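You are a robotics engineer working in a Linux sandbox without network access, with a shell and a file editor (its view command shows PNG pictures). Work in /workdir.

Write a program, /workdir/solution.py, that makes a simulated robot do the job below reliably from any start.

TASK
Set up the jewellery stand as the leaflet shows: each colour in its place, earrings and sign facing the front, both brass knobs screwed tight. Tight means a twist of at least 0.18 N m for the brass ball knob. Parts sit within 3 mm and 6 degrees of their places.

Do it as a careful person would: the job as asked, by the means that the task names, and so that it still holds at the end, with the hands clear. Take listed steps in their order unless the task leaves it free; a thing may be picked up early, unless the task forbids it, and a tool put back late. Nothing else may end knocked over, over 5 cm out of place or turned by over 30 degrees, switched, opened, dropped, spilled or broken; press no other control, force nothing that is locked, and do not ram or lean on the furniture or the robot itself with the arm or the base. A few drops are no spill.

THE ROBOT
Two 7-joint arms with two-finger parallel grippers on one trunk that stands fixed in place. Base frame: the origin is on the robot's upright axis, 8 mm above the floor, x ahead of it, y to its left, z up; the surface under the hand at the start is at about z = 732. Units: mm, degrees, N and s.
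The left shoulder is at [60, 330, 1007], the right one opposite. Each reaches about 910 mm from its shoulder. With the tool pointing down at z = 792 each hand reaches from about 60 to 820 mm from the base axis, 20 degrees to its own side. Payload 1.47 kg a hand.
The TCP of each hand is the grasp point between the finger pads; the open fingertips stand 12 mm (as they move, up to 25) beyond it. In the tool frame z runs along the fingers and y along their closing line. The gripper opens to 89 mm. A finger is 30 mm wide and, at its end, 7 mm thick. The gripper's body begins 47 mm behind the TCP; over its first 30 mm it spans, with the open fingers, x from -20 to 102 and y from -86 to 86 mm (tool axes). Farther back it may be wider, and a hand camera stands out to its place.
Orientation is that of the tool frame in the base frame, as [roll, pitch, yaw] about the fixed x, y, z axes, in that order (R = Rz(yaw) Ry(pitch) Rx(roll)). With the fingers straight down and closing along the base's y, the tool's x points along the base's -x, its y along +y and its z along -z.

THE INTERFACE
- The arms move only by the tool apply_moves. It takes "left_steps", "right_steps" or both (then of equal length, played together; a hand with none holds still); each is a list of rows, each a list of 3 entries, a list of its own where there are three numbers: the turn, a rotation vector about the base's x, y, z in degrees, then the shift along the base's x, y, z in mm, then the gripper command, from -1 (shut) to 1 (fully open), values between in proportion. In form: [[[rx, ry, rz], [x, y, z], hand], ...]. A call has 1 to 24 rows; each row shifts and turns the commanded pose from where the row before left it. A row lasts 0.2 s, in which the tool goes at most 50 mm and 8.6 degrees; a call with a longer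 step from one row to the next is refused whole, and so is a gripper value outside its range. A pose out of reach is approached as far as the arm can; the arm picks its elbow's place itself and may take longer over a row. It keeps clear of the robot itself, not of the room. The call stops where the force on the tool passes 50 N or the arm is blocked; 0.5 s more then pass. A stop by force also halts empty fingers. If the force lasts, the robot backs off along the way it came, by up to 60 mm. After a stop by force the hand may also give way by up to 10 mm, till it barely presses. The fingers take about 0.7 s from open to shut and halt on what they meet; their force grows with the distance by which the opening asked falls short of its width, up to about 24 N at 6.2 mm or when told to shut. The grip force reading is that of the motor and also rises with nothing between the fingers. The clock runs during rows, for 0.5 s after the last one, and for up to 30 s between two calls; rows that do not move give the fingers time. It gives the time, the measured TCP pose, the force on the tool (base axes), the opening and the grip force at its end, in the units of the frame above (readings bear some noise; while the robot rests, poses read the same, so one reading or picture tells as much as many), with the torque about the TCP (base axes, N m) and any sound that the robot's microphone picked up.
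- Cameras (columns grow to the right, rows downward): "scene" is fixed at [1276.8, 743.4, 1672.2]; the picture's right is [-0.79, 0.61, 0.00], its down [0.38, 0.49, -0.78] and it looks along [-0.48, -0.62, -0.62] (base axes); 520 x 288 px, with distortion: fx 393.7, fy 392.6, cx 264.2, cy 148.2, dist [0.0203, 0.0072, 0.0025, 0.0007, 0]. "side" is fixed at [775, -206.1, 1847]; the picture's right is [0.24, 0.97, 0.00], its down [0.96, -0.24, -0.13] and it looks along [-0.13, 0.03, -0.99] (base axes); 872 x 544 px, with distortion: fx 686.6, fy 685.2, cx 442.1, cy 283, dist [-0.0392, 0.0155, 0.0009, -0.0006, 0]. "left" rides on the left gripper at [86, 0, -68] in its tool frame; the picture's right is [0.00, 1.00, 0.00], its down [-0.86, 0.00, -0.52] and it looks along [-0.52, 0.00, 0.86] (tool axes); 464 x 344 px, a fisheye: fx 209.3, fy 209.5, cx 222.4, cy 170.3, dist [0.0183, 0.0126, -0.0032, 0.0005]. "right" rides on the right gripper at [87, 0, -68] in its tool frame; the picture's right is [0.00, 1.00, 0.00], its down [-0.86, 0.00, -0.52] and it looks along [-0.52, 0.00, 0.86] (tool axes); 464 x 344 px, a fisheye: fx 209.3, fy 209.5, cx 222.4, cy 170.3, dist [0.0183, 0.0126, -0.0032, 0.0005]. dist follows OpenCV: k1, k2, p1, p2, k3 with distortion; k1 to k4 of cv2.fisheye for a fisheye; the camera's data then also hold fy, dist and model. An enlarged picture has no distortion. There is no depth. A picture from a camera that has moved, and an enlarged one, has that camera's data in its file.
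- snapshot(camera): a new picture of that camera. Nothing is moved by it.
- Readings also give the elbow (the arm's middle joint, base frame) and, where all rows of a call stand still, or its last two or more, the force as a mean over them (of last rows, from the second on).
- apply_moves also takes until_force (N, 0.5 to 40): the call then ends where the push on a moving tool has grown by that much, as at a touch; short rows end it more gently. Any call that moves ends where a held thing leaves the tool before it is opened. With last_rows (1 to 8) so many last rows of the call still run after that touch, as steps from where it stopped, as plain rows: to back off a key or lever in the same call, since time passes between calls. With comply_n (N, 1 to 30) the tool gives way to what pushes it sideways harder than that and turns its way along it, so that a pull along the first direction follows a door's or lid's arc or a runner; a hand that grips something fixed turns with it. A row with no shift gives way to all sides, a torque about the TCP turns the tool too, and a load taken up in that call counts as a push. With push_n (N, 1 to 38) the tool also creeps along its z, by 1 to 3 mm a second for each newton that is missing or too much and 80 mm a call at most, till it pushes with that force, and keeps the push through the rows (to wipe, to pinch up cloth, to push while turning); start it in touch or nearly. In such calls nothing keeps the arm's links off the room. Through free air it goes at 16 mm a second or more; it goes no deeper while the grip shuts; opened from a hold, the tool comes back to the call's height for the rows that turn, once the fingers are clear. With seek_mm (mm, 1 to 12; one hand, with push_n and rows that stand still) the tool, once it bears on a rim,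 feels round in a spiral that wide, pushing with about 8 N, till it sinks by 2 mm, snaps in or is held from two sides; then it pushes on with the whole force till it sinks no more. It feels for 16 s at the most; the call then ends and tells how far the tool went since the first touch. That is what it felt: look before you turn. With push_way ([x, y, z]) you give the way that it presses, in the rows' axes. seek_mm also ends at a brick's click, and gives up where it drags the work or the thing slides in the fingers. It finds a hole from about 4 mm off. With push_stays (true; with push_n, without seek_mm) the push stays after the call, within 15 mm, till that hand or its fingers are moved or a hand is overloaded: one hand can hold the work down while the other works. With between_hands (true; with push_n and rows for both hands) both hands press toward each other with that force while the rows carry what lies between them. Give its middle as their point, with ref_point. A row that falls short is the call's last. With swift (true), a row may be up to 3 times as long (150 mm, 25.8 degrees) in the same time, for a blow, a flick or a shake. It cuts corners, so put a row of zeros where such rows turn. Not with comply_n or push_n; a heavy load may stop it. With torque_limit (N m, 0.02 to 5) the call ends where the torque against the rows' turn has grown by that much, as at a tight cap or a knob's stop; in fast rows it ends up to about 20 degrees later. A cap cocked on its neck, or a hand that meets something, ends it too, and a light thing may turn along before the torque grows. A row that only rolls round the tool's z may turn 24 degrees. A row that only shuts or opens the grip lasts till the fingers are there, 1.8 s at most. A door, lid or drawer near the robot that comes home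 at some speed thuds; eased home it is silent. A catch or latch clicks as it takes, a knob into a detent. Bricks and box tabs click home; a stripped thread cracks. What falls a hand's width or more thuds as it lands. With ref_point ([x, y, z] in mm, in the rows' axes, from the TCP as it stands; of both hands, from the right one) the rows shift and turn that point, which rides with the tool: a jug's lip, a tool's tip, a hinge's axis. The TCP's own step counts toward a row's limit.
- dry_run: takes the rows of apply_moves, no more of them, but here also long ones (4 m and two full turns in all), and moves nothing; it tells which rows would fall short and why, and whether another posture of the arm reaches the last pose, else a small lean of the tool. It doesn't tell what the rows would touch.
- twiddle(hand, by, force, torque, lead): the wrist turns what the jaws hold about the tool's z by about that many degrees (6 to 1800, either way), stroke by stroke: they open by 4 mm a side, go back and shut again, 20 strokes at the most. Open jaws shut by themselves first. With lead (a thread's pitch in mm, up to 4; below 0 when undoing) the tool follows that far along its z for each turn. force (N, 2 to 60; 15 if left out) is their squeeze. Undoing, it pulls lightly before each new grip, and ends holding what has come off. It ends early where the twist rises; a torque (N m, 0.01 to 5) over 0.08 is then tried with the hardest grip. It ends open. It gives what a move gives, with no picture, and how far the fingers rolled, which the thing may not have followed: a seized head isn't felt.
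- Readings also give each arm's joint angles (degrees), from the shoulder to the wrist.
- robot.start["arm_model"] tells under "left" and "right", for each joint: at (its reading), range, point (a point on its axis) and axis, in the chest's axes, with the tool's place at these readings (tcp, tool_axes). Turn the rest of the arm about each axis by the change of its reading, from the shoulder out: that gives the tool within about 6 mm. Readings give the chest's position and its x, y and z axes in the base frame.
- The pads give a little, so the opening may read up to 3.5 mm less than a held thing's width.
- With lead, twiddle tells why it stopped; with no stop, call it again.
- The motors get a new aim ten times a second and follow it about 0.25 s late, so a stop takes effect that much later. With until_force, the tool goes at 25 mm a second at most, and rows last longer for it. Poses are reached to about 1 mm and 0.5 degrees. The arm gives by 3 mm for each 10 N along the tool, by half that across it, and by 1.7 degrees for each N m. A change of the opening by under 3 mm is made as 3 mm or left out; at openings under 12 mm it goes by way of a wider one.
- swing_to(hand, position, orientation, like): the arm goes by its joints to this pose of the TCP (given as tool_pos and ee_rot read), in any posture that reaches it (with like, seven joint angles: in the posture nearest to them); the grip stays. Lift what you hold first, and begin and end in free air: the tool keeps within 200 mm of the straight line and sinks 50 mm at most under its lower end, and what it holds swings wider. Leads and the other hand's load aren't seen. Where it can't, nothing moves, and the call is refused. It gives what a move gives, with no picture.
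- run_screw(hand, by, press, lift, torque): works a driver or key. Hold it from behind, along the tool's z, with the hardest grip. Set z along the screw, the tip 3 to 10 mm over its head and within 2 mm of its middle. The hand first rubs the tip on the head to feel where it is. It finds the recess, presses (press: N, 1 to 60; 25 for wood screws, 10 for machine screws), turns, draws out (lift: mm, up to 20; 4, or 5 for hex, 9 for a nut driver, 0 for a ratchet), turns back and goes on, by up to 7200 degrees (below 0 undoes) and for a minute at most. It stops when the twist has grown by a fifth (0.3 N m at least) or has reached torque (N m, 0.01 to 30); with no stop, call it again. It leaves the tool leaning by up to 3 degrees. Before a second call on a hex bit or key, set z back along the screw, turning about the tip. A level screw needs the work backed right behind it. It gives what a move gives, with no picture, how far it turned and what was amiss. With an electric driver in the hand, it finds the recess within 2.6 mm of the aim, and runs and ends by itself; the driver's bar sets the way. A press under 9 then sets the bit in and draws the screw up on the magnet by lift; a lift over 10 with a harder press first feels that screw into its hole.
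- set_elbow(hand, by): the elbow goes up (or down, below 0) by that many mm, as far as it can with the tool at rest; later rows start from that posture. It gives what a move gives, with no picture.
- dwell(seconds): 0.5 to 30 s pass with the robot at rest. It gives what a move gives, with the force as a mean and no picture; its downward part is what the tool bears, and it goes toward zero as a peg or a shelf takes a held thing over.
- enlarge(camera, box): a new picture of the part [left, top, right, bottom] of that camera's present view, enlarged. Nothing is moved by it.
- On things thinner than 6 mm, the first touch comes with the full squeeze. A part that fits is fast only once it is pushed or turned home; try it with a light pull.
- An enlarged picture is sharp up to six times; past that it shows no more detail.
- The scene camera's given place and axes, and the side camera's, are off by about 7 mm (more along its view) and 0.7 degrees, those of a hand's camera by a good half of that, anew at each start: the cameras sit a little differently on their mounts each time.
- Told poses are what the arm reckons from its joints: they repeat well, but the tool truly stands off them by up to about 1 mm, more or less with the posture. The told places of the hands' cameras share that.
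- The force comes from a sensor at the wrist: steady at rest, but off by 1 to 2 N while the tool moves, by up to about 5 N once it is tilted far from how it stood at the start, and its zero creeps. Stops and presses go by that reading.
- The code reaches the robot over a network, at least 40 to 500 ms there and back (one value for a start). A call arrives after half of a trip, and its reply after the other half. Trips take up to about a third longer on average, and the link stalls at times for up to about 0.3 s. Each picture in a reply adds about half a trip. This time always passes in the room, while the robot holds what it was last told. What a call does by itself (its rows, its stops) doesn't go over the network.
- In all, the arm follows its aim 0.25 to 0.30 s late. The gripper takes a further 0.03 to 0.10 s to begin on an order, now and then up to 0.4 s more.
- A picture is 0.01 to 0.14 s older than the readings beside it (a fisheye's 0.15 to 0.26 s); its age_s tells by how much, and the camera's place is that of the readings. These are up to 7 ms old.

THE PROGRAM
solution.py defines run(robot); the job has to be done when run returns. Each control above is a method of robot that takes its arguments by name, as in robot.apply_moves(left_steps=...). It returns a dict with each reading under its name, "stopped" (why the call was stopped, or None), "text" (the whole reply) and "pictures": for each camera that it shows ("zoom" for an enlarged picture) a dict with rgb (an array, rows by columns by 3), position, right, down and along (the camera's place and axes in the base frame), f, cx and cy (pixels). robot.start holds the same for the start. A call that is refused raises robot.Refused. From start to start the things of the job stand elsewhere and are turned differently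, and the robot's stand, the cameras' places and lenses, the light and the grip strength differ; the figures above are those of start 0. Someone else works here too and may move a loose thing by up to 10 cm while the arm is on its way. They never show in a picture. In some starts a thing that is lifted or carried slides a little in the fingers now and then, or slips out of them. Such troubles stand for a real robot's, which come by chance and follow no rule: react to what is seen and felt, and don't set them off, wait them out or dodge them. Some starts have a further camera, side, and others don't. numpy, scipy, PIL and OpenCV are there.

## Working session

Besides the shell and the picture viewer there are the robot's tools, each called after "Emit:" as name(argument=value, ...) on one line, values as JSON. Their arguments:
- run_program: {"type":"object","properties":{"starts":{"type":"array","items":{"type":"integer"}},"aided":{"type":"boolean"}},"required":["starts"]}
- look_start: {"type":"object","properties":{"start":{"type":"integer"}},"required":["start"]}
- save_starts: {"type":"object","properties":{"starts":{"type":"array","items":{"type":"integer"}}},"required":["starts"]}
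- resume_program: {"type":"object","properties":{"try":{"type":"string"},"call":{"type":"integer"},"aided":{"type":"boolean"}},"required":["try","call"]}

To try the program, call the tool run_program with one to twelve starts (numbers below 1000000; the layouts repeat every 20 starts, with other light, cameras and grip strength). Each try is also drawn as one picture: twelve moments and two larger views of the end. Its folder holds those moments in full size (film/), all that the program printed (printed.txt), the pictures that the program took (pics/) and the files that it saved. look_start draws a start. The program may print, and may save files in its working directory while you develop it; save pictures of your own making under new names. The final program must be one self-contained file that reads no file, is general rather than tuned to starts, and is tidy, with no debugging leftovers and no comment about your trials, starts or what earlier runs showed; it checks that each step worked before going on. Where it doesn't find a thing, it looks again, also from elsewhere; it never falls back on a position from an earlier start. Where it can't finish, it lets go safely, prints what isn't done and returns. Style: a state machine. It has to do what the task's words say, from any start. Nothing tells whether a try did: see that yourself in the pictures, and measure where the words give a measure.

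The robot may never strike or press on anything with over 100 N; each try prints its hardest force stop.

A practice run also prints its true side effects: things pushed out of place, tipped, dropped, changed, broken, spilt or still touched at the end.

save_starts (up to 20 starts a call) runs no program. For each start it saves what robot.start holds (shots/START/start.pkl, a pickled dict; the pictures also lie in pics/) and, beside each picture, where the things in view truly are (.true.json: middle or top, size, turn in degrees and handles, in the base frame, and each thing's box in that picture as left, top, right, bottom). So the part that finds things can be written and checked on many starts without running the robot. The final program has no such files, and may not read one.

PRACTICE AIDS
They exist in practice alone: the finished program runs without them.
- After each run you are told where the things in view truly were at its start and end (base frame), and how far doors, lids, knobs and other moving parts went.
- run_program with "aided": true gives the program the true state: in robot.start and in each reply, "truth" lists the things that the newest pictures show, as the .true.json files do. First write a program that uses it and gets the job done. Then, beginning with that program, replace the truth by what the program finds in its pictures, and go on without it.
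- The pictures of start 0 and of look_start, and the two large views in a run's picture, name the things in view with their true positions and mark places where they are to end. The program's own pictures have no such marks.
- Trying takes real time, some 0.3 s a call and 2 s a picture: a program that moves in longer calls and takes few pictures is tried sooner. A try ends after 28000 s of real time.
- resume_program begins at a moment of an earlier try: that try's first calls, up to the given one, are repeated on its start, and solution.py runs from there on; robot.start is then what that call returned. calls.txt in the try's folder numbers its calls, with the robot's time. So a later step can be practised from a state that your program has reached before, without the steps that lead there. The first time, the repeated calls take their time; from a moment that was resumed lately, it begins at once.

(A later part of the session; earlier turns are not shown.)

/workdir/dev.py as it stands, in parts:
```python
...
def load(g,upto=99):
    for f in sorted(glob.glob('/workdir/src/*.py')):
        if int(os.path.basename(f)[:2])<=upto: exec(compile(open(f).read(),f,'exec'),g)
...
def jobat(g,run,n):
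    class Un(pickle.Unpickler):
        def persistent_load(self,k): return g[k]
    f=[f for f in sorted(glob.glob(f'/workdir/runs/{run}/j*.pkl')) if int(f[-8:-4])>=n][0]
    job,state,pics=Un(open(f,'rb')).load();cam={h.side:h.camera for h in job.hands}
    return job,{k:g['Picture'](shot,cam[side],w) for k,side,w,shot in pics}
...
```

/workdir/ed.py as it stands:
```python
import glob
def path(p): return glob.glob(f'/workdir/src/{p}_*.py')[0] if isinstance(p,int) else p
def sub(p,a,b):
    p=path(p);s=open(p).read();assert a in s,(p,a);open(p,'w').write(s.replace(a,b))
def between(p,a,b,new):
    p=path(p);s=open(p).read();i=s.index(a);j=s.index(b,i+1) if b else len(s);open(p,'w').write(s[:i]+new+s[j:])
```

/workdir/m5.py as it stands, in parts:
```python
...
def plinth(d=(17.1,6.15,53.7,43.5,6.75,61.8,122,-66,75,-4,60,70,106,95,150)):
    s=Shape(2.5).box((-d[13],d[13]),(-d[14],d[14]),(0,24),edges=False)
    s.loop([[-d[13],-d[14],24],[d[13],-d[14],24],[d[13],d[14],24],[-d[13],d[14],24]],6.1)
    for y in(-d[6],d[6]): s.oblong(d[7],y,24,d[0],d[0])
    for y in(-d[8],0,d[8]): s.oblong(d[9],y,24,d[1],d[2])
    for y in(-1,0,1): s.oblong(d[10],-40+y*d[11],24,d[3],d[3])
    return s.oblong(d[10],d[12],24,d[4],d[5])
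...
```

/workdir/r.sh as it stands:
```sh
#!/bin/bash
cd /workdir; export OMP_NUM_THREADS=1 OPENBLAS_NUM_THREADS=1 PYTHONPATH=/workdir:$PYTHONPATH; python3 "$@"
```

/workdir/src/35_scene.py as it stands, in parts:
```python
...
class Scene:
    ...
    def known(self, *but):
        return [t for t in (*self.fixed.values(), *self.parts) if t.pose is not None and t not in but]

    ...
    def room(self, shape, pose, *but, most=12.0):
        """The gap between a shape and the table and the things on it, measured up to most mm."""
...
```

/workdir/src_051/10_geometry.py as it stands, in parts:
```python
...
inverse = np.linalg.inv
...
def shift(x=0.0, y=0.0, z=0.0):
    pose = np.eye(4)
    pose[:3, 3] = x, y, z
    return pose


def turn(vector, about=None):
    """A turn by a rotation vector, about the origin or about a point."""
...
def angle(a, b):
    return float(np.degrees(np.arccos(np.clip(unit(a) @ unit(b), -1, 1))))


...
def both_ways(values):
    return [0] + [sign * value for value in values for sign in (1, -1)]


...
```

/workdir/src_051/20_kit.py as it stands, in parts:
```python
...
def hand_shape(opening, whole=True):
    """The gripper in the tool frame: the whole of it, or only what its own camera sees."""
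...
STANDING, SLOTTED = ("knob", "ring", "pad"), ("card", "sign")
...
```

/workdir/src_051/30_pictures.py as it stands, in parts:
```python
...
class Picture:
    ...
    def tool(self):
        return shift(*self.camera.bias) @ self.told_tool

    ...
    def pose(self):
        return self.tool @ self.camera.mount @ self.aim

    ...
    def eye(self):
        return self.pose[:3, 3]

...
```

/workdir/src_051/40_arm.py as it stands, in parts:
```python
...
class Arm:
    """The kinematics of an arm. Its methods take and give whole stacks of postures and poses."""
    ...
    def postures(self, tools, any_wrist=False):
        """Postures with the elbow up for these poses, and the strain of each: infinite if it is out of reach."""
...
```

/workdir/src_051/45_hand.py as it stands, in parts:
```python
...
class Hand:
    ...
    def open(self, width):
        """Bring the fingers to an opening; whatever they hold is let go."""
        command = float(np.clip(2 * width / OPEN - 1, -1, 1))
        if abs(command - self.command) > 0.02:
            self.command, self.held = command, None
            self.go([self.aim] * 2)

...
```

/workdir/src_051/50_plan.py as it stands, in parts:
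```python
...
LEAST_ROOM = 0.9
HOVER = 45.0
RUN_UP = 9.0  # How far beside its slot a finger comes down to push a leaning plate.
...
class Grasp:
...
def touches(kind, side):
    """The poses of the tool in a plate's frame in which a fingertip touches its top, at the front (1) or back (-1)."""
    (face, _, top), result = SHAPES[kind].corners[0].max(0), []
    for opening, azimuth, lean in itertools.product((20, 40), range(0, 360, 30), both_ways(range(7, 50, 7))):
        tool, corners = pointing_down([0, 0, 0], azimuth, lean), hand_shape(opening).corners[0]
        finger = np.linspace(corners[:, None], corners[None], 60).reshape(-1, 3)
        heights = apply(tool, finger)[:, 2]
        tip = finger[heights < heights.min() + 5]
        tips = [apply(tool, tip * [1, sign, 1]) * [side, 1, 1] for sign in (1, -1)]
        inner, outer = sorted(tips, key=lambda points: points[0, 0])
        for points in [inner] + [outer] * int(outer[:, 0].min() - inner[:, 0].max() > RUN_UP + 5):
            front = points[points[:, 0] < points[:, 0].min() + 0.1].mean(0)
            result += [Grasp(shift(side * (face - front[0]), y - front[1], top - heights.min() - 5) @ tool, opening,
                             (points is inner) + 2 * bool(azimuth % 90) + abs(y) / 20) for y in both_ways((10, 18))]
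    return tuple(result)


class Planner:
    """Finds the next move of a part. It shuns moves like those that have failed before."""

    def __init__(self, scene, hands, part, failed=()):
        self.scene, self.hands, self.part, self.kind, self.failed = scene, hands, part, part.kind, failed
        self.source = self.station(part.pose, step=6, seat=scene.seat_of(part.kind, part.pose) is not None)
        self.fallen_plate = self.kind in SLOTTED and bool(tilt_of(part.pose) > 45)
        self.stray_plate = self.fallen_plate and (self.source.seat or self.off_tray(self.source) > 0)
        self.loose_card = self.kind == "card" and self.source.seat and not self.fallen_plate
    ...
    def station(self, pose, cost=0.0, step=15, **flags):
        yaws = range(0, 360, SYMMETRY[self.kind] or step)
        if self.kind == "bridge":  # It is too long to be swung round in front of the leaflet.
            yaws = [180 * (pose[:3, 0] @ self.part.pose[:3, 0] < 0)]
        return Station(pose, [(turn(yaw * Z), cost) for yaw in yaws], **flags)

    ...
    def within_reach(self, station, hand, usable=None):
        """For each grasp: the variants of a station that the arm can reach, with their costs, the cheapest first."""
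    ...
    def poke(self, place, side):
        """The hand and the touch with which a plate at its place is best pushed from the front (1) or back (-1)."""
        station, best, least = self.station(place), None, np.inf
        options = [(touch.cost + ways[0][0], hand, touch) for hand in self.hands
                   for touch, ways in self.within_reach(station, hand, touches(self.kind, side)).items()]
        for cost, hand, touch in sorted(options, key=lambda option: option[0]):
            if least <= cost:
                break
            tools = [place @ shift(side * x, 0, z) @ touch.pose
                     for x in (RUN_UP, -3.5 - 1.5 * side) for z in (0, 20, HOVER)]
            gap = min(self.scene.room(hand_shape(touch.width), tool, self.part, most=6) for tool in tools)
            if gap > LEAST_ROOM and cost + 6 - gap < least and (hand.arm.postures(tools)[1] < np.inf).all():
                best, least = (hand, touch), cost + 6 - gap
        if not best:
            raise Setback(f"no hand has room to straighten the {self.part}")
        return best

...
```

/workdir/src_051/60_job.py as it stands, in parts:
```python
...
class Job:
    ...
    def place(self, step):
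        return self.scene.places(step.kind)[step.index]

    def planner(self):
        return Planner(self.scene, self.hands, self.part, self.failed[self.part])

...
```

```bash
cd /workdir && cat > m67.py <<'E'
from dev import *
load(globals())
job,_=jobat(globals(),'057_start306',915)
print(job.step,job.part,job.scene.plinth.pose)
for step in job.steps:
    if step.kind in SLOTTED and not step.keep_off:
        job.step=step;P=job.planner();place=job.place(step);st=P.station(place)
        for side in(1,-1):
            for aw in (False,True):
                P.fallen_plate=aw
                opts=[(t.cost+w[0][0],h,t) for h in job.hands for t,w in P.within_reach(st,h,touches(step.kind,side)).items()]
                res=[]
                for c,h,t in sorted(opts,key=lambda o:o[0]):
                    tools=[place@shift(side*x,0,z)@t.pose for x in(RUN_UP,-3.5-1.5*side) for z in(0,20,HOVER)]
                    gaps=[job.scene.room(hand_shape(t.width),tool,step.part,most=6) for tool in tools]
                    ok=(h.arm.postures(tools,aw)[1]<np.inf)
                    res.append((min(gaps),ok.all(),c,h.side,np.round(gaps,1),ok))
                    if sum(r[0]>LEAST_ROOM and r[1] for r in res)>=8: break
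                good=[r for r in res if r[0]>LEAST_ROOM and r[1]]
                print(step,place[:3,3],side,aw,len(opts),len(good),[round(r[2],1) for r in good[:3]], '' if good else sorted(res,key=lambda r:-r[0])[:3])
                if good: break
E
time ./r.sh m67.py; cat src/20_kit.py
```

```text
card 1 pink card [[  0.99  -0.16   0.   743.35]
 [  0.16   0.99   0.    30.66]
 [ -0.    -0.     1.   729.49]
 [  0.     0.     0.     1.  ]]
card 1 [751.61 -43.99 740.49] 1 False 887 8 [np.float64(1.5), np.float64(1.5), np.float64(1.9)] 
card 1 [751.61 -43.99 740.49] -1 False 1221 0 [] [(np.float64(2.998996239083139), np.False_, np.float64(3.9750325302679608), 'left', array([3. , 6. , 6. , 5.3, 6. , 6. ]), array([ True,  True,  True,  True,  True, False])), (np.float64(2.9989962390831284), np.False_, np.float64(6.528715116028767), 'left', array([3. , 6. , 6. , 5.3, 6. , 6. ]), array([ True,  True,  True,  True,  True, False])), (np.float64(0.7646072180130332), np.True_, np.float64(3.867462188330286), 'left', array([0.8, 5.2, 6. , 2.8, 6. , 6. ]), array([ True,  True,  True,  True,  True,  True]))]
card 1 [751.61 -43.99 740.49] -1 True 1318 0 [] [(np.float64(2.998996239083139), np.False_, np.float64(3.9750325302679608), 'left', array([3. , 6. , 6. , 5.3, 6. , 6. ]), array([ True,  True,  True,  True,  True, False])), (np.float64(2.9989962390831284), np.False_, np.float64(6.528715116028767), 'left', array([3. , 6. , 6. , 5.3, 6. , 6. ]), array([ True,  True,  True,  True,  True, False])), (np.float64(0.7646072180130332), np.True_, np.float64(3.867462188330286), 'left', array([0.8, 5.2, 6. , 2.8, 6. , 6. ]), array([ True,  True,  True,  True,  True,  True]))]
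card 2 [739.4   30.01 740.49] 1 False 974 8 [np.float64(2.6), np.float64(2.8), np.float64(3.0)] 
card 2 [739.4   30.01 740.49] -1 False 1330 8 [np.float64(1.8), np.float64(2.1), np.float64(2.2)] 
card 3 [727.2  104.01 740.49] 1 False 1197 8 [np.float64(1.3), np.float64(1.3), np.float64(1.8)] 
card 3 [727.2  104.01 740.49] -1 False 1621 8 [np.float64(0.8), np.float64(0.9), np.float64(1.1)] 
sign 1 [785.3  145.02 740.48] 1 False 505 8 [np.float64(1.7), np.float64(1.7), np.float64(1.8)] 
sign 1 [785.3  145.02 740.48] -1 False 696 8 [np.float64(1.5), np.float64(1.6), np.float64(1.6)] 
# ---------------------------------------------------------------------------
# The kit. In each thing's own frame x is its front and z = 0 its underside.
# ---------------------------------------------------------------------------

OPEN, CAMERA_PLACE = 88.9, (86, 0, -68)
NOMINAL_TABLE = 738.0
PLINTH_TOP, TRAY_TOP, RAIL_TOP = 24.0, 16.0, 24.0
POST_FLOOR, SLOT_FLOOR, POCKET_FLOOR, TRAY_POST_FLOOR, TRAY_SLOT_FLOOR = 9.5, 11.0, 18.0, 4.0, 5.0
POST_SHOULDER, POST_HEIGHT, BRIDGE_THICKNESS, PEG, COLLAR_TOP = 86.3, 106.6, 12.0, 9.0, 20.0
KNOB_WIDTH, THREAD_TURNS = 25, 6
POST_X, POST_YS = -66.0, (-122.0, 122.0)
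CONE_YS = (-62.0, 0.0, 62.0)
SLOT_X, SLOT_YS = -4.0, (-75.0, 0.0, 75.0)
FRONT_X, POCKET_YS, SIGN_Y = 60.0, (-110.0, -40.0, 30.0), 106.0
TRAY_POST_YS, TRAY_CONE_YS = (-116.0, -56.0), (5.0, 60.0, 115.0)
TRAY_SLOT_X, TRAY_SLOT_YS = -74.8, (-88.0, 0.0, 88.0)

# The leaflet's colours, from left to right as seen from the front.
LEAFLET_COLOURS = {
    "ring": ("gold", "red", "teal"),
    "card": ("pink", "blue", "yellow"),
    "pad": ("green", "purple", "orange"),
}

# Hue, its tolerance, and the range of saturation, in light that makes the trays neutral.
COLOURS = {
    "gold": (44, 14, 0.22, 1.1), "walnut": (23, 10, 0.22, 0.62), "orange": (25, 10, 0.55, 1.1),
    "yellow": (48, 12, 0.4, 1.1), "green": (132, 16, 0.3, 1.1), "teal": (176, 18, 0.1, 1.1),
    "blue": (213, 16, 0.16, 1.1), "purple": (274, 20, 0.22, 1.1), "pink": (355, 20, 0.11, 0.5),
    "red": (359, 10, 0.33, 1.1), "grey": (0, 999, -1, 0.1), "black": (0, 999, -1, 0.3),
    "cream": (0, 999, -1, 0.16), "tinged": (0, 999, -1, 0.45),
}


def finger_tip(opening):
    """How far the fingertips stand beyond the TCP; their links swing out as they close."""
    return np.sqrt(55.0 ** 2 - (opening / 2 - 9.0) ** 2) - 29.9


@functools.lru_cache(maxsize=None)
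def hand_shape(opening, whole=True):
    """The gripper in the tool frame: the whole of it, or only what its own camera sees."""
    shape, tip, half = Shape(), finger_tip(opening), opening / 2
    knuckle = np.interp(opening, [0, 45, OPEN], [53, 73, 87])
    profile = [(15.7, -40), (15.7, -3), (14.8, -0.9), (12.7, 0)]
    for side in (-1, 1):
        shape.piece([[sign * x, side * (half + y), tip + z] for x, z in profile for sign in (-1, 1) for y in (0, 7)])
        shape.box((-7.5, 7.5), (side * (half + 6), side * (half + 14)), (tip - 40, tip - 6), edges=False)
        shape.box((-15, 15), (side * (half + 2), side * (half + 19)), (tip - 56, tip - 38), edges=False)
        shape.box((-10, 10), (side * (half + 10), side * (half + 35)), (tip - 75, tip - 50), edges=False)
        shape.box((-7, 7), (side * 30, side * knuckle), (-90, tip - 60), edges=False)
    shape.box((-24, 24), (-53, 53), (-85, -47), edges=False).box((-37, 37), (-51, 51), (-150, -85), edges=False)
    if whole:
        shape.box((-58, -30), (-20, 20), (-122, -76), edges=False).box((37, 75), (-6, 6), (-125, -88), edges=False)
        shape.box((74, 110), (-14, 14), (-96, -60), edges=False)
    return shape


def finger_shape(opening):
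    """The fingers with the edges that they show to the hand camera."""
    shape, tip, half = Shape(1.0), finger_tip(opening), opening / 2 + 0.1
    for side in (-1, 1):
        shape.box((-14, 14), (side * (half + 1), side * (half + 6)), (tip - 30, tip - 2), edges=False)
        shape.line([-15.1, side * half, tip - 32], [-15.1, side * half, tip - 4.5])
        shape.line([-12, side * half, tip - 0.8], [12, side * half, tip - 0.8])
        shape.line([15.6, side * (half + 7), tip - 18], [15.6, side * (half + 7), tip - 4.5])
        shape.line([14.7, side * (half + 2.5), tip - 0.9], [14.7, side * (half + 6.5), tip - 0.9], 0.4)
        shape.line([7.5, side * (half + 14), tip - 28], [7.5, side * (half + 14), tip - 12])
    return shape


def plinth_shape():
    shape = Shape(2.5).box((-95, 95), (-150, 150), (0, PLINTH_TOP), edges=False)
    shape.oblong(0, 0, PLINTH_TOP, 190, 300, 5.0).oblong(FRONT_X, SIGN_Y, PLINTH_TOP, 6.1, 61.1)
    for x, ys, size in ((POST_X, POST_YS, (16.5, 16.5)), (SLOT_X, SLOT_YS, (5.5, 53)), (FRONT_X, POCKET_YS, (43, 43))):
        for y in ys:
            shape.oblong(x, y, PLINTH_TOP, *size)
    return shape


def leaflet_shape():
    """The leaning sheet, with its origin in the middle of its lower edge, and the prop behind it."""
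    rounding = 2 * unit([way for way in itertools.product((-1, 0, 1), repeat=3) if any(way)])
    sheet = np.vstack([rounding + [-2, y, z] for y in (-208, 208) for z in (2, 298)])
    shape = Shape(8.0).piece(apply(turn(-30 * Y), sheet))
    shape.loop(apply(turn(-30 * Y), [[0, -210, 3], [0, 210, 3], [0, 210, 300], [0, -210, 300]]))
    return shape.piece([[x, y, z] for x, z in ((-6, 0), (-200, 0), (-200, 5), (-135, 215)) for y in (-205, 205)])


def bridge_shape():
    shape = Shape(1.2).box((-21, 21), (-140, 140), (0, BRIDGE_THICKNESS), spacing=3.0)
    for radius, ys in ((3.85, POST_YS), (4.2, CONE_YS)):
        for y in ys:
            shape.rim(radius, BRIDGE_THICKNESS, y=y)
    return shape


def knob_shape():
    shape = Shape(1.5).lathe((12.65, 0.4), (12.65, 11), (12, 12), rims=(0, 1, 2)).lathe((9, 12), (5, 14), rims=(0,))
    return shape.lathe((5, 14), (5, 17), rims=()).lathe((5, 17), (8, 20), (8, 24), (4.5, 27.2), (1, 29.5), rims=(1, 2))


def ring_shape():
    shape, outer, inner = Shape(1.5), circle(11.65, 0, 16), circle(9.35, 0, 16)
    for i in range(16):
        wall = np.array([outer[i - 1], outer[i], inner[i - 1], inner[i]])
        shape.piece(np.vstack([wall, wall + 7.6 * Z]))
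    shape.rounds.append(((11.65, 0.5), (11.65, 7.5)))
    return shape.rim(11.65, 0.55).rim(11.65, 7.6).rim(9.15, 0).rim(9.15, 8.45)


def plate_shape(thickness, width, height):
    """An upright plate. Its short edges weigh more, since only they show where it ends when it is seen edge-on."""
    shape = Shape(2.0).box((-thickness / 2, thickness / 2), (-width / 2, width / 2), (0, height))
    for y, z in itertools.product((-width / 2, width / 2), (0, height)):
        shape.line([-0.6, y, z], [0.6, y, z], 0.12)
    return shape


def card_shape():
    shape = plate_shape(2.4, 50, 64)
    for y in (-11, 11):
        shape.ball([4.75, y, 30.8], 3.5).ball([2.6, y, 45.3], 1.6)
    return shape.trimmed([4.75], (-12, -10, 10, 12), (27.4, 34.2))


def pad_shape():
    shape = Shape(2.0).box((-19.9, 19.9), (-19.9, 19.9), (0, 15.7)).rim(3.8, 18.8)
    shape.piece(np.vstack([circle(10.5, 15.7, 8), circle(9, 17.5, 8)]))
    for middle in circle(8.55, 19.5, 4):
        shape.ball(middle, 2.15)
    return shape.trimmed((-5, 0, 5), (-4, 4), [17.6])


def sign_shape():
    shape = plate_shape(3, 58, 52).loop([[1.5, -26, 17], [1.5, 26, 17], [1.5, 26, 49], [1.5, -26, 49]])
    return shape.trimmed([1.5], (-22, 0, 22), (20, 32, 46))


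def frame_tray_shape():
    shape = Shape(2.5).box((-100, 100), (-150, 150), (0, TRAY_TOP), spacing=6.0)
    for y in TRAY_CONE_YS:
        shape.rim(4.6, TRAY_TOP, POST_X, y)
    for y in TRAY_POST_YS:
        shape.oblong(POST_X, y, TRAY_TOP, 16.5, 16.5)
    for y in (-90, 90):
        shape.box((35, 89), (y - 5, y + 5), (TRAY_TOP, RAIL_TOP), edges=False)
    return shape


def jewellery_tray_shape():
    shape = Shape(4.0).box((-110, 110), (-135, 135), (0, TRAY_TOP), spacing=6.0)
    for y in TRAY_SLOT_YS:
        shape.oblong(TRAY_SLOT_X, y, TRAY_TOP, 3.4, 54.4)
    return shape


SHAPES = {
    "plinth": plinth_shape(),
    "leaflet": leaflet_shape(),
    "frame tray": frame_tray_shape(),
    "jewellery tray": jewellery_tray_shape(),
    "post": Shape(1.2).box((-6.9, 6.9), (-6.9, 6.9), (0, POST_SHOULDER), spacing=2.5)
                      .lathe((3, POST_SHOULDER), (3, POST_HEIGHT)),
    "bridge": bridge_shape(),
    "knob": knob_shape(),
    "cone": Shape(1.5).lathe((12.5, PEG), (12.5, COLLAR_TOP)).lathe((8.25, COLLAR_TOP), (3, 53))
                      .lathe((3.8, 0.5), (3.8, PEG)),
    "ring": ring_shape(),
    "card": card_shape(),
    "pad": pad_shape(),
    "sign": sign_shape(),
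}
BOARDS = ("plinth", "frame tray", "jewellery tray")

# The turn about its own z after which a part looks the same; 0 for round parts.
SYMMETRY = {"post": 90, "bridge": 180, "knob": 0, "cone": 0, "ring": 0, "card": 360, "pad": 90, "sign": 360}

# The ways in which a loose part rests: its tilt about its own y, and the turn after which that looks the same.
RESTS = {
    "post": ((0, 90), (90, 360)),
    "bridge": ((0, 180), (90, 180)),
    "knob": ((0, 0), (90, 360), (112, 360)),
    "cone": ((0, 0), (106, 360)),
    "ring": ((0, 0), (90, 180)),
    "card": ((-90, 360), (90, 360), (101, 360)),
    "pad": ((0, 90), (90, 360), (180, 90)),
    "sign": ((-90, 360), (90, 360)),
}
STANDING, SLOTTED = ("knob", "ring", "pad"), ("card", "sign")
SLOT_PLAY = 6.0  # The angle by which a card or the sign can lean in its slot.

# Where the plinth and the trays hold parts: the board, and the place in its frame.
BRIDGE_TOP = POST_FLOOR + POST_SHOULDER + BRIDGE_THICKNESS
PLACES = {
    "post": [(POST_X, y, POST_FLOOR) for y in POST_YS],
    "bridge": [(POST_X, 0, POST_FLOOR + POST_SHOULDER)],
    "knob": [(POST_X, y, BRIDGE_TOP) for y in POST_YS],
    "cone": [(POST_X, y, BRIDGE_TOP - PEG) for y in CONE_YS],
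    "ring": [(POST_X, y, BRIDGE_TOP - PEG + COLLAR_TOP) for y in CONE_YS],
    "card": [(SLOT_X, y, SLOT_FLOOR) for y in SLOT_YS],
    "pad": [(FRONT_X, y, POCKET_FLOOR) for y in POCKET_YS],
    "sign": [(FRONT_X, SIGN_Y, SLOT_FLOOR)],
}
# What each part is set on or into, how far above its place it begins to engage, and from where on it counts as home.
FITS = {"post": ("plinth", 14, 4), "bridge": ("plinth", 21, 4), "knob": ("post", 9, 6.3), "cone": ("bridge", PEG, 3.5),
        "ring": ("cone", 33, 6), "card": ("plinth", 13, 6), "pad": ("plinth", 5, 2.5), "sign": ("plinth", 13, 6)}
TRAY_SEATS = {
    "post": [(POST_X, y, TRAY_POST_FLOOR) for y in TRAY_POST_YS],
    "bridge": [(62, 0, RAIL_TOP)],
    "cone": [(POST_X, y, TRAY_TOP - PEG) for y in TRAY_CONE_YS + TRAY_POST_YS],
    "card": [(TRAY_SLOT_X, y, TRAY_SLOT_FLOOR) for y in TRAY_SLOT_YS],
    "sign": [(-12, 86, TRAY_SLOT_FLOOR)],
}
real	0m28.275s
user	0m28.047s
sys	0m0.124s
```

```bash
cd /workdir && ls shots | sort -n | tr '\n' ' ' | cut -c1-500; echo; ls shots/6 shots/6/pics; python3 - <<'E'
import json,glob
for s in range(20):
    seen={}
    for f in glob.glob(f'/workdir/shots/{s}/pics/*.true.json'):
        j=json.load(open(f))
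        for t in (j if isinstance(j,list) else j.get('things',j)):
            seen[t['name']]=t
    if s==0: print([ (k,{a:b for a,b in v.items() if a!='box'}) for k,v in seen.items() if 'plinth' in k or 'leaf' in k or 'base' in k]); print(list(seen))
    print(s,[(k[:7],v.get('middle') or v.get('top'),v.get('turn')) for k,v in seen.items() if 'plinth' in k or 'leaf' in k])
E
cat src/35_scene.py | sed -n 1,200p
```

```text
0 1 2 3 4 5 6 7 8 9 10 11 12 13 14 15 16 17 18 19 51 100 101 102 103 104 105 106 107 108 109 110 111 112 113 114 115 116 117 118 119 134 154 174 194 214 234 254 274 

shots/6:
pics
start.pkl

shots/6/pics:
000_left.json
000_left.png
000_left.true.json
000_right.json
000_right.png
000_right.true.json
000_scene.json
000_scene.png
000_scene.true.json
000_side.json
000_side.png
000_side.true.json
[('cream display plinth', {'name': 'cream display plinth', 'centre': [666.0, -87.0, 744.0], 'size': [300.0, 190.0, 24.0], 'yaw': 88.0, 'tilt': 0, 'foot_top_z': [732.0, 756.0]})]
['cream display plinth', 'square brass post', 'walnut bridge', 'grey ring cone', 'wide gold ring', 'pink earring card', 'green brooch pad', 'wide red ring', 'blue earring card', 'purple brooch pad', 'wide teal ring', 'yellow earring card', 'orange brooch pad']
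0 [('cream d', None, None)]
1 [('cream d', None, None)]
2 [('cream d', None, None)]
3 [('cream d', None, None)]
4 [('cream d', None, None)]
5 [('cream d', None, None)]
6 [('cream d', None, None)]
7 [('cream d', None, None)]
8 [('cream d', None, None)]
9 [('cream d', None, None)]
10 [('cream d', None, None)]
11 [('cream d', None, None)]
12 [('cream d', None, None)]
13 [('cream d', None, None)]
14 [('cream d', None, None)]
15 [('cream d', None, None)]
16 [('cream d', None, None)]
17 [('cream d', None, None)]
18 [('cream d', None, None)]
19 [('cream d', None, None)]
# ---------------------------------------------------------------------------
# The scene: where things are, and how they are found in pictures
# ---------------------------------------------------------------------------

SURE, PLAIN, LIKELY, PASSABLE, FAINT = 0.6, 0.52, 0.45, 0.405, 0.3


@dataclass(eq=False)
class Thing:
    kind: str
    colour: str
    pose: np.ndarray = None
    doubtful: bool = False  # Whether a plate has fallen, and its front has not been seen well since it stands again.

    @property
    def shape(self):
        return SHAPES[self.kind]

    @property
    def middle(self):
        return apply(self.pose, self.shape.middle)

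    def __str__(self):
        return f"{self.colour} {self.kind}"


def centred(shape, orientation, point):
    """The pose with that orientation that has the shape's middle at the point."""
    return shift(*(point - apply(orientation, shape.middle))) @ orientation


def facing(picture, pose):
    """The angle at which a picture looks onto the front of a plate; below zero, it shows the back."""
    return 90 - angle(picture.eye - pose[:3, 3], pose[:3, 0])


@functools.lru_cache(maxsize=None)
def attitudes(kind, leaning):
    """The orientations in which to look for a part: those in which it rests, or all that there are."""
    def round_trip(period, step):
        return np.linspace(0, period, max(1, round(period / step)), endpoint=False)

    if leaning:
        return [turn(yaw * Z) @ turn(tilt * Y) @ turn(spin * Z) for tilt in range(10, 180, 20)
                for yaw in round_trip(360, 20 / np.sin(np.radians(tilt))) for spin in round_trip(SYMMETRY[kind], 22)]
    step = np.clip(np.degrees(4 / SHAPES[kind].radius), 4, 20)
    return [turn(yaw * Z) @ turn(tilt * Y) for tilt, period in RESTS[kind] for yaw in round_trip(period, step)]


class Scene:
    def __init__(self):
        self.table = NOMINAL_TABLE
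        self.fixed = {kind: Thing(kind, "grey" if "tray" in kind else "cream") for kind in (*BOARDS, "leaflet")}
        self.plinth, self.leaflet = self.fixed["plinth"], self.fixed["leaflet"]
        self.boards = [self.fixed[kind] for kind in BOARDS]
        kinds = {"post": ["gold"] * 2, "bridge": ["walnut"], "knob": ["gold"] * 2, "cone": ["grey"] * 3,
                 **LEAFLET_COLOURS, "sign": ["black"]}
        self.parts = [Thing(kind, colour) for kind, colours in kinds.items() for colour in colours]

    def known(self, *but):
        return [t for t in (*self.fixed.values(), *self.parts) if t.pose is not None and t not in but]

    def solids(self, *but):
        return [(thing.shape, thing.pose) for thing in self.known(*but)]

    def without(self, *parts):
        scene = copy.copy(self)
        scene.parts = [part for part in self.parts if part not in parts]
        return scene

    @property
    def row(self):
        """The plinth's frame, turned round if need be so that its x points away from the robot."""
        return self.plinth.pose @ turn(180 * Z * (self.plinth.pose[0, 0] < 0))

    def places(self, kind):
        """The poses in which the stand holds parts of a kind."""
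        return [self.plinth.pose @ shift(*place) for place in PLACES[kind]]

    def is_built_in(self, part):
        return part.pose is not None and any(norm((place - part.pose)[:3, 3]) < 7 for place in self.places(part.kind))

    def borne(self, kind, place):
        """Whether the part that bears a place on the stand is there already."""
        return FITS[kind][0] == "plinth" or any(
            part.kind == FITS[kind][0] and self.is_built_in(part)
            and part.shape.distance(apply(inverse(part.pose), place[None, :3, 3]))[0] < 7 for part in self.parts)

    def tray_of(self, kind):
        return self.fixed["frame tray" if kind in ("post", "bridge", "knob", "cone") else "jewellery tray"]

    def tray_seats(self, kind):
        """The poses in which their tray holds parts of a kind."""
        return [self.tray_of(kind).pose @ shift(*place) for place in TRAY_SEATS.get(kind, ())]

    def seats(self, kind):
        """All the poses in which a tray or the stand can hold a part. A card also fits into the sign's slot."""
        return self.tray_seats(kind) + self.places(kind) + self.places("sign") * (kind == "card")

    def seat_of(self, kind, pose):
        """The seat in which a part with this pose sits, or None."""
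        foot = apply(pose, 2 * SHAPES[kind].middle * Z * (kind in SLOTTED and pose[2, 2] < 0))
        return next((seat for seat in self.seats(kind) if norm(seat[:3, 3] - foot) < 6), None)

    def ground(self, points):
        """The height of the table, tray or plinth under each point."""
        heights = np.full(len(points), self.table)
        for board in self.known(self.leaflet, *self.parts):
            local = apply(inverse(board.pose), points)
            for corners in board.shape.corners:
                over = ((local > corners.min(0)) & (local < corners.max(0)))[:, :2].all(1)
                heights[over] = board.pose[2, 3] + corners[:, 2].max()
        return heights

    def board_under(self, pose):
        return next((board for board in self.boards
                     if (np.abs(apply(inverse(board.pose), pose[:3, 3])) < board.shape.half_size)[:2].all()), None)

    def gap_below(self, shape, pose):
        points = apply(pose, np.vstack([shape.cloud, shape.points]))
        return float((points[:, 2] - self.ground(points)).min())

    def landings(self, shape, orientation, picture, ray):
        """The poses along a line of sight in which a shape touches the table, a tray or the plinth."""
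        lowest = self.table - apply(centred(shape, orientation, np.zeros(3)), shape.cloud)[:, 2].min()
        poses = [centred(shape, orientation, picture.at_height(ray, lowest + level))
                 for level in np.arange(0, PLINTH_TOP + 1, 2)]
        return [pose for pose in poses if abs(self.gap_below(shape, pose)) < 1.5] or poses[:1]

    def tidied(self, thing, pose):
        """The plainest of the poses that look the same: flat on the ground if nearly so, a round part's y level."""
        shape = thing.shape
        if thing.kind in ("ring", "bridge") and pose[2, 2] < 0:
            pose = pose @ turn(180 * Y, shape.middle)
        if tilt_of(pose) < 60 / shape.radius and thing.kind in STANDING:
            pose = turn(swing(pose[:3, 2], Z), apply(pose, shape.middle)) @ pose
        if thing.kind in SLOTTED and abs(pose[2, 0]) > 0.998:
            pose = turn(swing(pose[:3, 0], pose[2, 0] * Z), apply(pose, shape.middle)) @ pose
        seat = self.seat_of(thing.kind, pose)
        if thing.kind == "post" and seat is not None and tilt_of(pose) < 6:  # Gripped askew, it would jam.
            pose = centred(shape, seat, apply(pose, shape.middle))
        height = self.gap_below(shape, pose) if seat is None else (pose - seat)[2, 3]
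        if abs(height) < 2.4:
            pose = shift(z=-height) @ pose
        if SYMMETRY[thing.kind]:
            return pose
        board = min(self.boards, key=lambda b: b.shape.distance(apply(inverse(b.pose), pose[None, :3, 3]))[0])
        level = np.cross(Z, pose[:3, 2]) if tilt_of(pose) > 8 else board.pose[:3, 1]
        return pose @ turn((heading(level @ pose[:3, :3]) - 90) * Z)

    def rate(self, thing, pose, pictures):
        """How well the pictures bear out that a thing has this pose (0 to 1)."""
        solids, colour = self.solids(thing), thing.colour
        if colour == "grey" and pose[2, 3] > self.table + POST_SHOULDER:  # The bridge throws its colour on a cone.
            colour = "tinged"
        scores, weights = np.transpose([likeness(p, thing.shape, colour, pose, solids) for p in pictures])
        if thing.kind == "sign" and (tilt_of(pose) > 15 or self.seat_of("sign", pose) is None):
            weights *= [abs(facing(p, pose)) > 14 for p in pictures]  # Edge on, any dark line would pass for it.
        return float(scores @ weights / max(weights.sum(), 0.5))

    def is_mirage(self, plate, pose):
        """Whether a pose would let a plate float or sink, or lay it on a corner or a pocket of a board."""
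        middle, outline = apply(pose, [plate.shape.middle]), apply(pose, plate.shape.skin)
        rims = np.vstack([apply(board.pose, board.shape.points) for board in self.boards])
        shared = (norm(outline[:, None, :2] - rims[:, :2]).min(1) < 5).mean()
        return (self.room(plate.shape, pose, plate) > 7 or middle[0, 2] < self.ground(middle)[0] - 0.5
                or (abs(pose[2, 0]) > 0.9 and shared > 0.45))

    def overlaps(self, thing, pose):
        if thing.kind == "sign" and self.is_mirage(thing, pose):
            return True
        points = apply(pose, thing.shape.middle + 0.8 * (thing.shape.points - thing.shape.middle))
        return any((shape.distance(apply(inverse(place), points)) < 0).mean() > 0.3
                   for shape, place in self.solids(thing, *self.boards))

    def find_fixed(self, thing, pictures, middle, reach, yaws):
        """Look for the plinth, a tray or the leaflet. Returns how well the best pose is borne out, and that pose."""
        shape, guesses = thing.shape, []
        middle = np.array([*middle[:2], self.table + shape.middle[2]])
        for picture in pictures:
            finder = Finder(picture, middle, reach + shape.radius, 4.0)
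            slid = [(*finder.slide(shape, thing.colour, centred(shape, turn(yaw * Z), middle), reach), yaw)
                    for yaw in yaws]
            guesses += [centred(shape, turn(yaw * Z), picture.at_height(ray, middle[2]))
                        for _, ray, yaw in sorted(slid, key=lambda entry: -entry[0])[:2]]
        solids, rise = self.solids(thing), 20 if thing is self.plinth else 2
        poses = [fit(pictures, shape, guess, solids, 16, rise) for guess in guesses]
        if thing is self.plinth:
            poses += [pose @ turn(180 * Z) for pose in poses]

        def support(pose):
            scores, counts = np.transpose([edge_support(p, shape, fit([p], shape, pose, solids, 4, 10, 1), solids)
                                           for p in pictures])
            return float(scores @ counts / max(counts.sum(), 120))

        return max(((support(pose), pose) for pose in poses), key=lambda entry: entry[0])

    def find_leaflet(self, pictures, reach):
        """Look for the leaflet, which stands between the robot and the plinth."""
        shape = self.leaflet.shape
```

```bash
cd /workdir && cat > /tmp/e.py <<'E'
from ed import *
sub(50,"""            if gap > LEAST_ROOM and cost + 6 - gap < least and (hand.arm.postures(tools)[1] < np.inf).all():
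""","""            if gap > LEAST_ROOM and cost + 6 - gap < least and (hand.arm.postures(tools[:4])[1] < np.inf).all():
""")
E
PYTHONPATH=. python3 /tmp/e.py
cat > m68.py <<'E'
from dev import *
import json
load(globals())
job,_=jobat(globals(),'057_start306',915)
sc=job.scene;base={id(t):t.pose.copy() for t in sc.known()};P0=sc.plinth.pose.copy()
for s in map(int,sys.argv[1:]):
    seen={}
    for f in glob.glob(f'/workdir/shots/{s}/pics/*.true.json'):
        j=json.load(open(f))
        for t in (j if isinstance(j,list) else j.get('things',j)): seen[t['name']]=t
    p=seen['cream display plinth'];yaw=(p['yaw']-90+90)%180-90
    P=shift(*p['centre'][:2],p['centre'][2]-12)@turn(yaw*Z)
    st=pickle.load(open(f'shots/{s}/start.pkl','rb'))
    for h in job.hands: h.arm=Arm(st,h.side)
    for t in sc.known():
        flip=turn(180*Z) if s%20==11 and (t is sc.plinth or t in sc.parts) else np.eye(4)
        t.pose=P@flip@inverse(P0)@base[id(t)]
    sc.table=P[2,3];out=[]
    for step in job.steps:
        if step.kind in SLOTTED and not step.keep_off:
            job.step=step
            for side in(1,-1):
                try:
                    h,t=job.planner().poke(job.place(step),side);tool=job.place(step)@t.pose
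                    gap=min(sc.room(hand_shape(t.width),job.place(step)@shift(side*x,0,z)@t.pose,step.part,most=6) for x in(RUN_UP,-3.5-1.5*side) for z in(0,20,45))
                    out.append('%s%2.0f/%.0f'%(h.side[0],angle(tool[:3,2],-Z),gap))
                except Setback: out.append('NONE ')
    print(s,p['centre'],p['yaw'],*out,flush=True)
E
(./r.sh m68.py $(seq 0 19) > o0.txt 2>&1 &) ; timeout 560 ./r.sh m68.py $(seq 100 119) > o1.txt 2>&1; cat o0.txt o1.txt
```

```text
0 [666.0, -87.0, 744.0] 88.0 r 0/6 r 7/6 r 0/6 r14/6 r 7/6 l14/6 l21/6 l14/6
1 [709.0, 45.0, 759.0] 101.0 r14/6 l28/5 l14/5 l14/6 l 7/6 l 7/6 l14/6 l21/6
2 [734.0, -105.0, 754.0] 88.0 r 7/6 r21/6 r 7/6 r28/6 r14/6 r28/4 l35/6 r28/6
3 [702.0, 24.0, 748.0] 104.0 r14/6 l28/5 r14/5 l14/6 l 7/6 l 7/6 l 7/6 l14/6
4 [668.0, -72.0, 743.0] 96.0 r 0/6 r 7/6 r 0/6 r14/6 r 7/6 l 7/6 l14/6 l21/6
5 [654.0, -16.0, 754.0] 82.0 r 0/6 r 7/6 r 0/6 r14/6 l 7/6 l 7/6 l14/6 l 7/6
6 [744.0, 31.0, 759.0] 99.0 r21/6 NONE  l35/6 l28/6 l14/6 l28/6 l21/6 l14/6
7 [687.0, -4.0, 753.0] 87.0 r 0/6 r 7/6 r 7/6 r14/6 l 7/6 l 7/6 l14/6 l14/6
8 [723.0, 135.0, 750.0] 98.0 l21/6 l28/5 l 7/6 l14/6 l 7/6 l 7/6 l14/6 l 7/6
9 [676.0, -119.0, 748.0] 81.0 r 0/6 r 7/6 r 0/6 r14/6 r 7/6 r14/6 r21/6 r14/6
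10 [670.0, -35.0, 745.0] 94.0 r 0/6 r 7/6 r 7/6 r14/6 l 7/6 l 7/6 l14/6 l21/6
11 [641.0, -117.0, 747.0] -106.0 l 7/6 l21/6 r 7/6 r14/6 r 0/6 r 7/6 r 0/6 r 0/6
12 [731.0, 106.0, 747.0] 90.0 l21/6 l28/4 l 7/6 l28/6 l 7/6 l 7/6 l21/6 l14/6
13 [696.0, 158.0, 747.0] 98.0 l 7/6 l14/6 l 0/6 l14/6 l 0/6 l 7/6 l 0/6 l 7/6
14 [699.0, 192.0, 751.0] 103.0 l 7/6 l14/6 l 0/6 l14/6 l 0/6 l 7/6 l 0/6 l 0/6
15 [700.0, 42.0, 745.0] 96.0 r14/6 r21/6 l 7/6 l14/6 l 7/6 l 7/6 l14/6 l 7/6
16 [677.0, 51.0, 757.0] 88.0 r 7/6 r21/6 l 7/6 l14/6 l 0/6 l 7/6 l 7/6 l 7/6
17 [715.0, 22.0, 761.0] 101.0 r14/6 l28/4 l28/6 l28/6 l 7/6 l 7/6 l14/6 l 7/6
18 [694.0, -108.0, 760.0] 86.0 r 0/6 r 7/6 r 7/6 r14/6 r 7/6 l28/6 l28/6 r21/6
100 [666.0, -87.0, 750.0] 88.0 r 0/6 r 7/6 r 0/6 r14/6 r 7/6 l14/6 l21/6 l14/6
101 [709.0, 45.0, 756.0] 101.0 r14/6 l28/5 l14/5 l14/6 l 7/6 l 7/6 l14/6 l21/6
102 [734.0, -105.0, 757.0] 88.0 r 7/6 r21/6 r 7/6 r28/6 r14/6 r28/4 l35/6 r28/6
103 [702.0, 24.0, 759.0] 104.0 r14/6 l28/5 r14/5 l14/6 l 7/6 l 7/6 l 7/6 l14/6
104 [713.0, -17.0, 762.0] 96.0 r 7/6 r21/6 r14/5 l28/6 l 7/6 l14/6 l21/6 l14/6
105 [654.0, -16.0, 752.0] 82.0 r 0/6 r 7/6 r 0/6 r14/6 l 0/6 l 7/6 l 7/6 l 7/6
106 [744.0, 31.0, 750.0] 99.0 r21/6 NONE  l35/6 l28/6 l14/6 l28/6 l21/6 l14/6
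107 [687.0, -4.0, 759.0] 87.0 r 0/6 r 7/6 r 7/6 r14/6 l 7/6 l 7/6 l21/6 l14/6
108 [723.0, 135.0, 754.0] 98.0 l21/6 l28/5 l 7/6 l14/6 l 7/6 l 7/6 l14/6 l 7/6
109 [676.0, -119.0, 750.0] 81.0 r 0/6 r 7/6 r 0/6 r14/6 r 7/6 r14/6 r21/6 r14/6
110 [670.0, -35.0, 749.0] 94.0 r 0/6 r 7/6 r 7/6 r14/6 l 7/6 l 7/6 l14/6 l21/6
111 [641.0, -117.0, 750.0] -106.0 l 7/6 l21/6 r 7/6 r14/6 r 0/6 r 7/6 r 0/6 r 0/6
112 [731.0, 106.0, 756.0] 90.0 l21/6 l28/4 l 7/6 l28/6 l 7/6 l 7/6 l21/6 l14/6
113 [696.0, 158.0, 751.0] 98.0 l 7/6 l14/6 l 0/6 l14/6 l 0/6 l 7/6 l 0/6 l 7/6
114 [698.0, 193.0, 744.0] 103.0 l 7/6 l14/6 l 0/6 l14/6 l 0/6 l 7/6 l 0/6 l 0/6
115 [700.0, 42.0, 760.0] 96.0 r14/6 r28/6 l 7/6 l14/6 l 7/6 l 7/6 l14/6 l 7/6
116 [677.0, 51.0, 754.0] 88.0 r 7/6 r21/6 l 7/6 l14/6 l 0/6 l 7/6 l 7/6 l 7/6
117 [715.0, 22.0, 757.0] 101.0 r14/6 l28/4 l28/6 l28/6 l 7/6 l 7/6 l14/6 l 7/6
118 [694.0, -108.0, 750.0] 86.0 r 0/6 r 7/6 r 0/6 r14/6 r 7/6 r14/6 l28/6 r21/6
119 [678.0, -31.0, 744.0] 90.0 r 0/6 r 7/6 r 7/6 r14/6 l 7/6 l 7/6 l21/6 l 7/6
```

```bash
cd /workdir && cat > m69.py <<'E'
from dev import *
import json
load(globals())
job,_=jobat(globals(),'057_start306',915)
sc=job.scene;base={id(t):t.pose.copy() for t in sc.known()};P0=sc.plinth.pose.copy()
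src=open('src/50_plan.py').read();a=src.index('@functools.lru_cache(maxsize=None)\ndef touches');b=src.index('class Planner')
code=src[a:b].replace("(20, 40), range(0, 360, 30), both_ways(range(7, 50, 7))","(13, 20, 30, 40, 60), range(0, 360, 15), both_ways(range(4, 60, 4))").replace("(10, 18)","(10, 18, 22)").replace("result += [Grasp(","info[len(result)]=(opening,azimuth,lean,points is inner);result += [Grasp(")
info={};exec(code)
step=job.step;T=touches('card',-1);idx={id(t):i for i,t in enumerate(T)}
for dx,dz in [(0,0),(3,20)]:
    for t in sc.known(): t.pose=shift(dx,0,dz)@base[id(t)]
    sc.table=sc.plinth.pose[2,3];P=job.planner();place=job.place(step);st=P.station(place);side=-1
    opts=[(t.cost+w[0][0],h,t) for h in job.hands for t,w in P.within_reach(st,h,T).items()]
    res=[]
    for c,h,t in opts:
        tools=[place@shift(side*x,0,z)@t.pose for x in(RUN_UP,-3.5-1.5*side) for z in(0,20,HOVER)]
        if sc.room(hand_shape(t.width),tools[0],step.part,most=2)<.9: continue
        gap=min(sc.room(hand_shape(t.width),tool,step.part,most=8) for tool in tools)
        if gap>.9 and (h.arm.postures(tools[:4])[1]<np.inf).all():
            i=idx[id(t)];res.append((round(gap,1),round(c,1),h.side,info[i-i%7],both_ways((10,18,22))[i%7]))
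    print(dx,dz,len(opts),len(res))
    for r in sorted(res,key=lambda r:-r[0])[:30]: print('  ',*r)
E
time timeout 560 ./r.sh m69.py
```

```text
0 0 16590 48
   4.3 5.1 left (20, 285, 20, False) 22
   4.3 5.4 left (30, 285, 20, False) 22
   4.3 7.6 left (30, 105, -20, False) 22
   3.6 5.3 left (60, 285, 28, False) 22
   3.6 5.2 left (60, 285, 28, False) 18
   3.6 7.8 left (60, 105, -28, False) 22
   3.6 7.7 left (60, 105, -28, False) 18
   3.5 7.3 left (20, 105, -20, False) 22
   3.2 5.1 left (60, 285, 32, False) 22
   3.2 5.0 left (60, 285, 32, False) 18
   3.2 7.8 left (60, 105, -32, False) 22
   3.2 7.7 left (60, 105, -32, False) 18
   3.2 5.2 right (20, 75, 28, False) 10
   3.2 7.2 right (20, 255, -28, False) 10
   3.1 5.8 right (30, 75, 28, False) 10
   3.1 7.9 right (30, 255, -28, False) 10
   2.7 4.5 left (20, 285, 24, False) 18
   2.7 4.8 left (30, 285, 24, False) 18
   2.7 5.0 left (40, 285, 24, False) 18
   2.5 5.1 left (60, 285, 36, False) 18
   2.5 7.8 left (60, 105, -36, False) 18
   2.2 5.2 left (60, 285, 36, False) 22
   2.2 8.0 left (60, 105, -36, False) 22
   2.1 4.0 left (20, 270, 36, False) 10
   2.1 4.4 left (30, 270, 36, False) 18
   2.1 6.5 left (20, 90, -36, False) 10
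   2.1 7.0 left (30, 90, -36, False) 18
   2.0 5.1 left (40, 285, 24, False) 22
   2.0 5.1 left (60, 285, 40, False) 10
   1.9 4.3 left (30, 270, 40, False) 10
3 20 15672 36
   4.3 6.5 left (20, 285, 20, False) 22
   3.6 5.5 left (60, 285, 28, False) 22
   3.6 5.8 left (60, 285, 28, False) 18
   3.6 8.1 left (60, 105, -28, False) 22
   3.6 8.4 left (60, 105, -28, False) 18
   3.5 8.8 left (20, 105, -20, False) 22
   3.2 5.2 left (60, 285, 32, False) 22
   3.2 5.1 left (60, 285, 32, False) 18
   3.2 7.9 left (60, 105, -32, False) 22
   3.2 7.8 left (60, 105, -32, False) 18
   3.2 6.4 right (20, 75, 28, False) 10
   3.2 8.5 right (20, 255, -28, False) 10
   2.7 5.4 left (20, 285, 24, False) 18
   2.7 5.7 left (30, 285, 24, False) 18
   2.7 6.3 left (40, 285, 24, False) 18
   2.5 5.1 left (60, 285, 36, False) 18
   2.5 7.9 left (60, 105, -36, False) 18
   2.2 5.3 left (60, 285, 36, False) 22
   2.2 8.1 left (60, 105, -36, False) 22
   2.0 5.1 left (60, 285, 40, False) 10
   2.0 6.0 left (40, 285, 24, False) 22
   1.9 4.5 left (30, 270, 40, False) 10
   1.7 5.2 left (20, 285, 24, False) 22
   1.7 5.6 left (30, 285, 24, False) 22
   1.6 8.4 left (40, 105, -24, False) 22
   1.6 8.7 left (40, 105, -24, False) 18
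   1.3 4.9 left (60, 285, 36, False) 10
   1.3 7.7 left (60, 105, -36, False) 10
   1.1 5.9 right (20, 75, 32, False) 10
   1.1 7.2 right (30, 75, 32, False) 10
real	0m36.388s
user	0m34.556s
sys	0m0.713s
```

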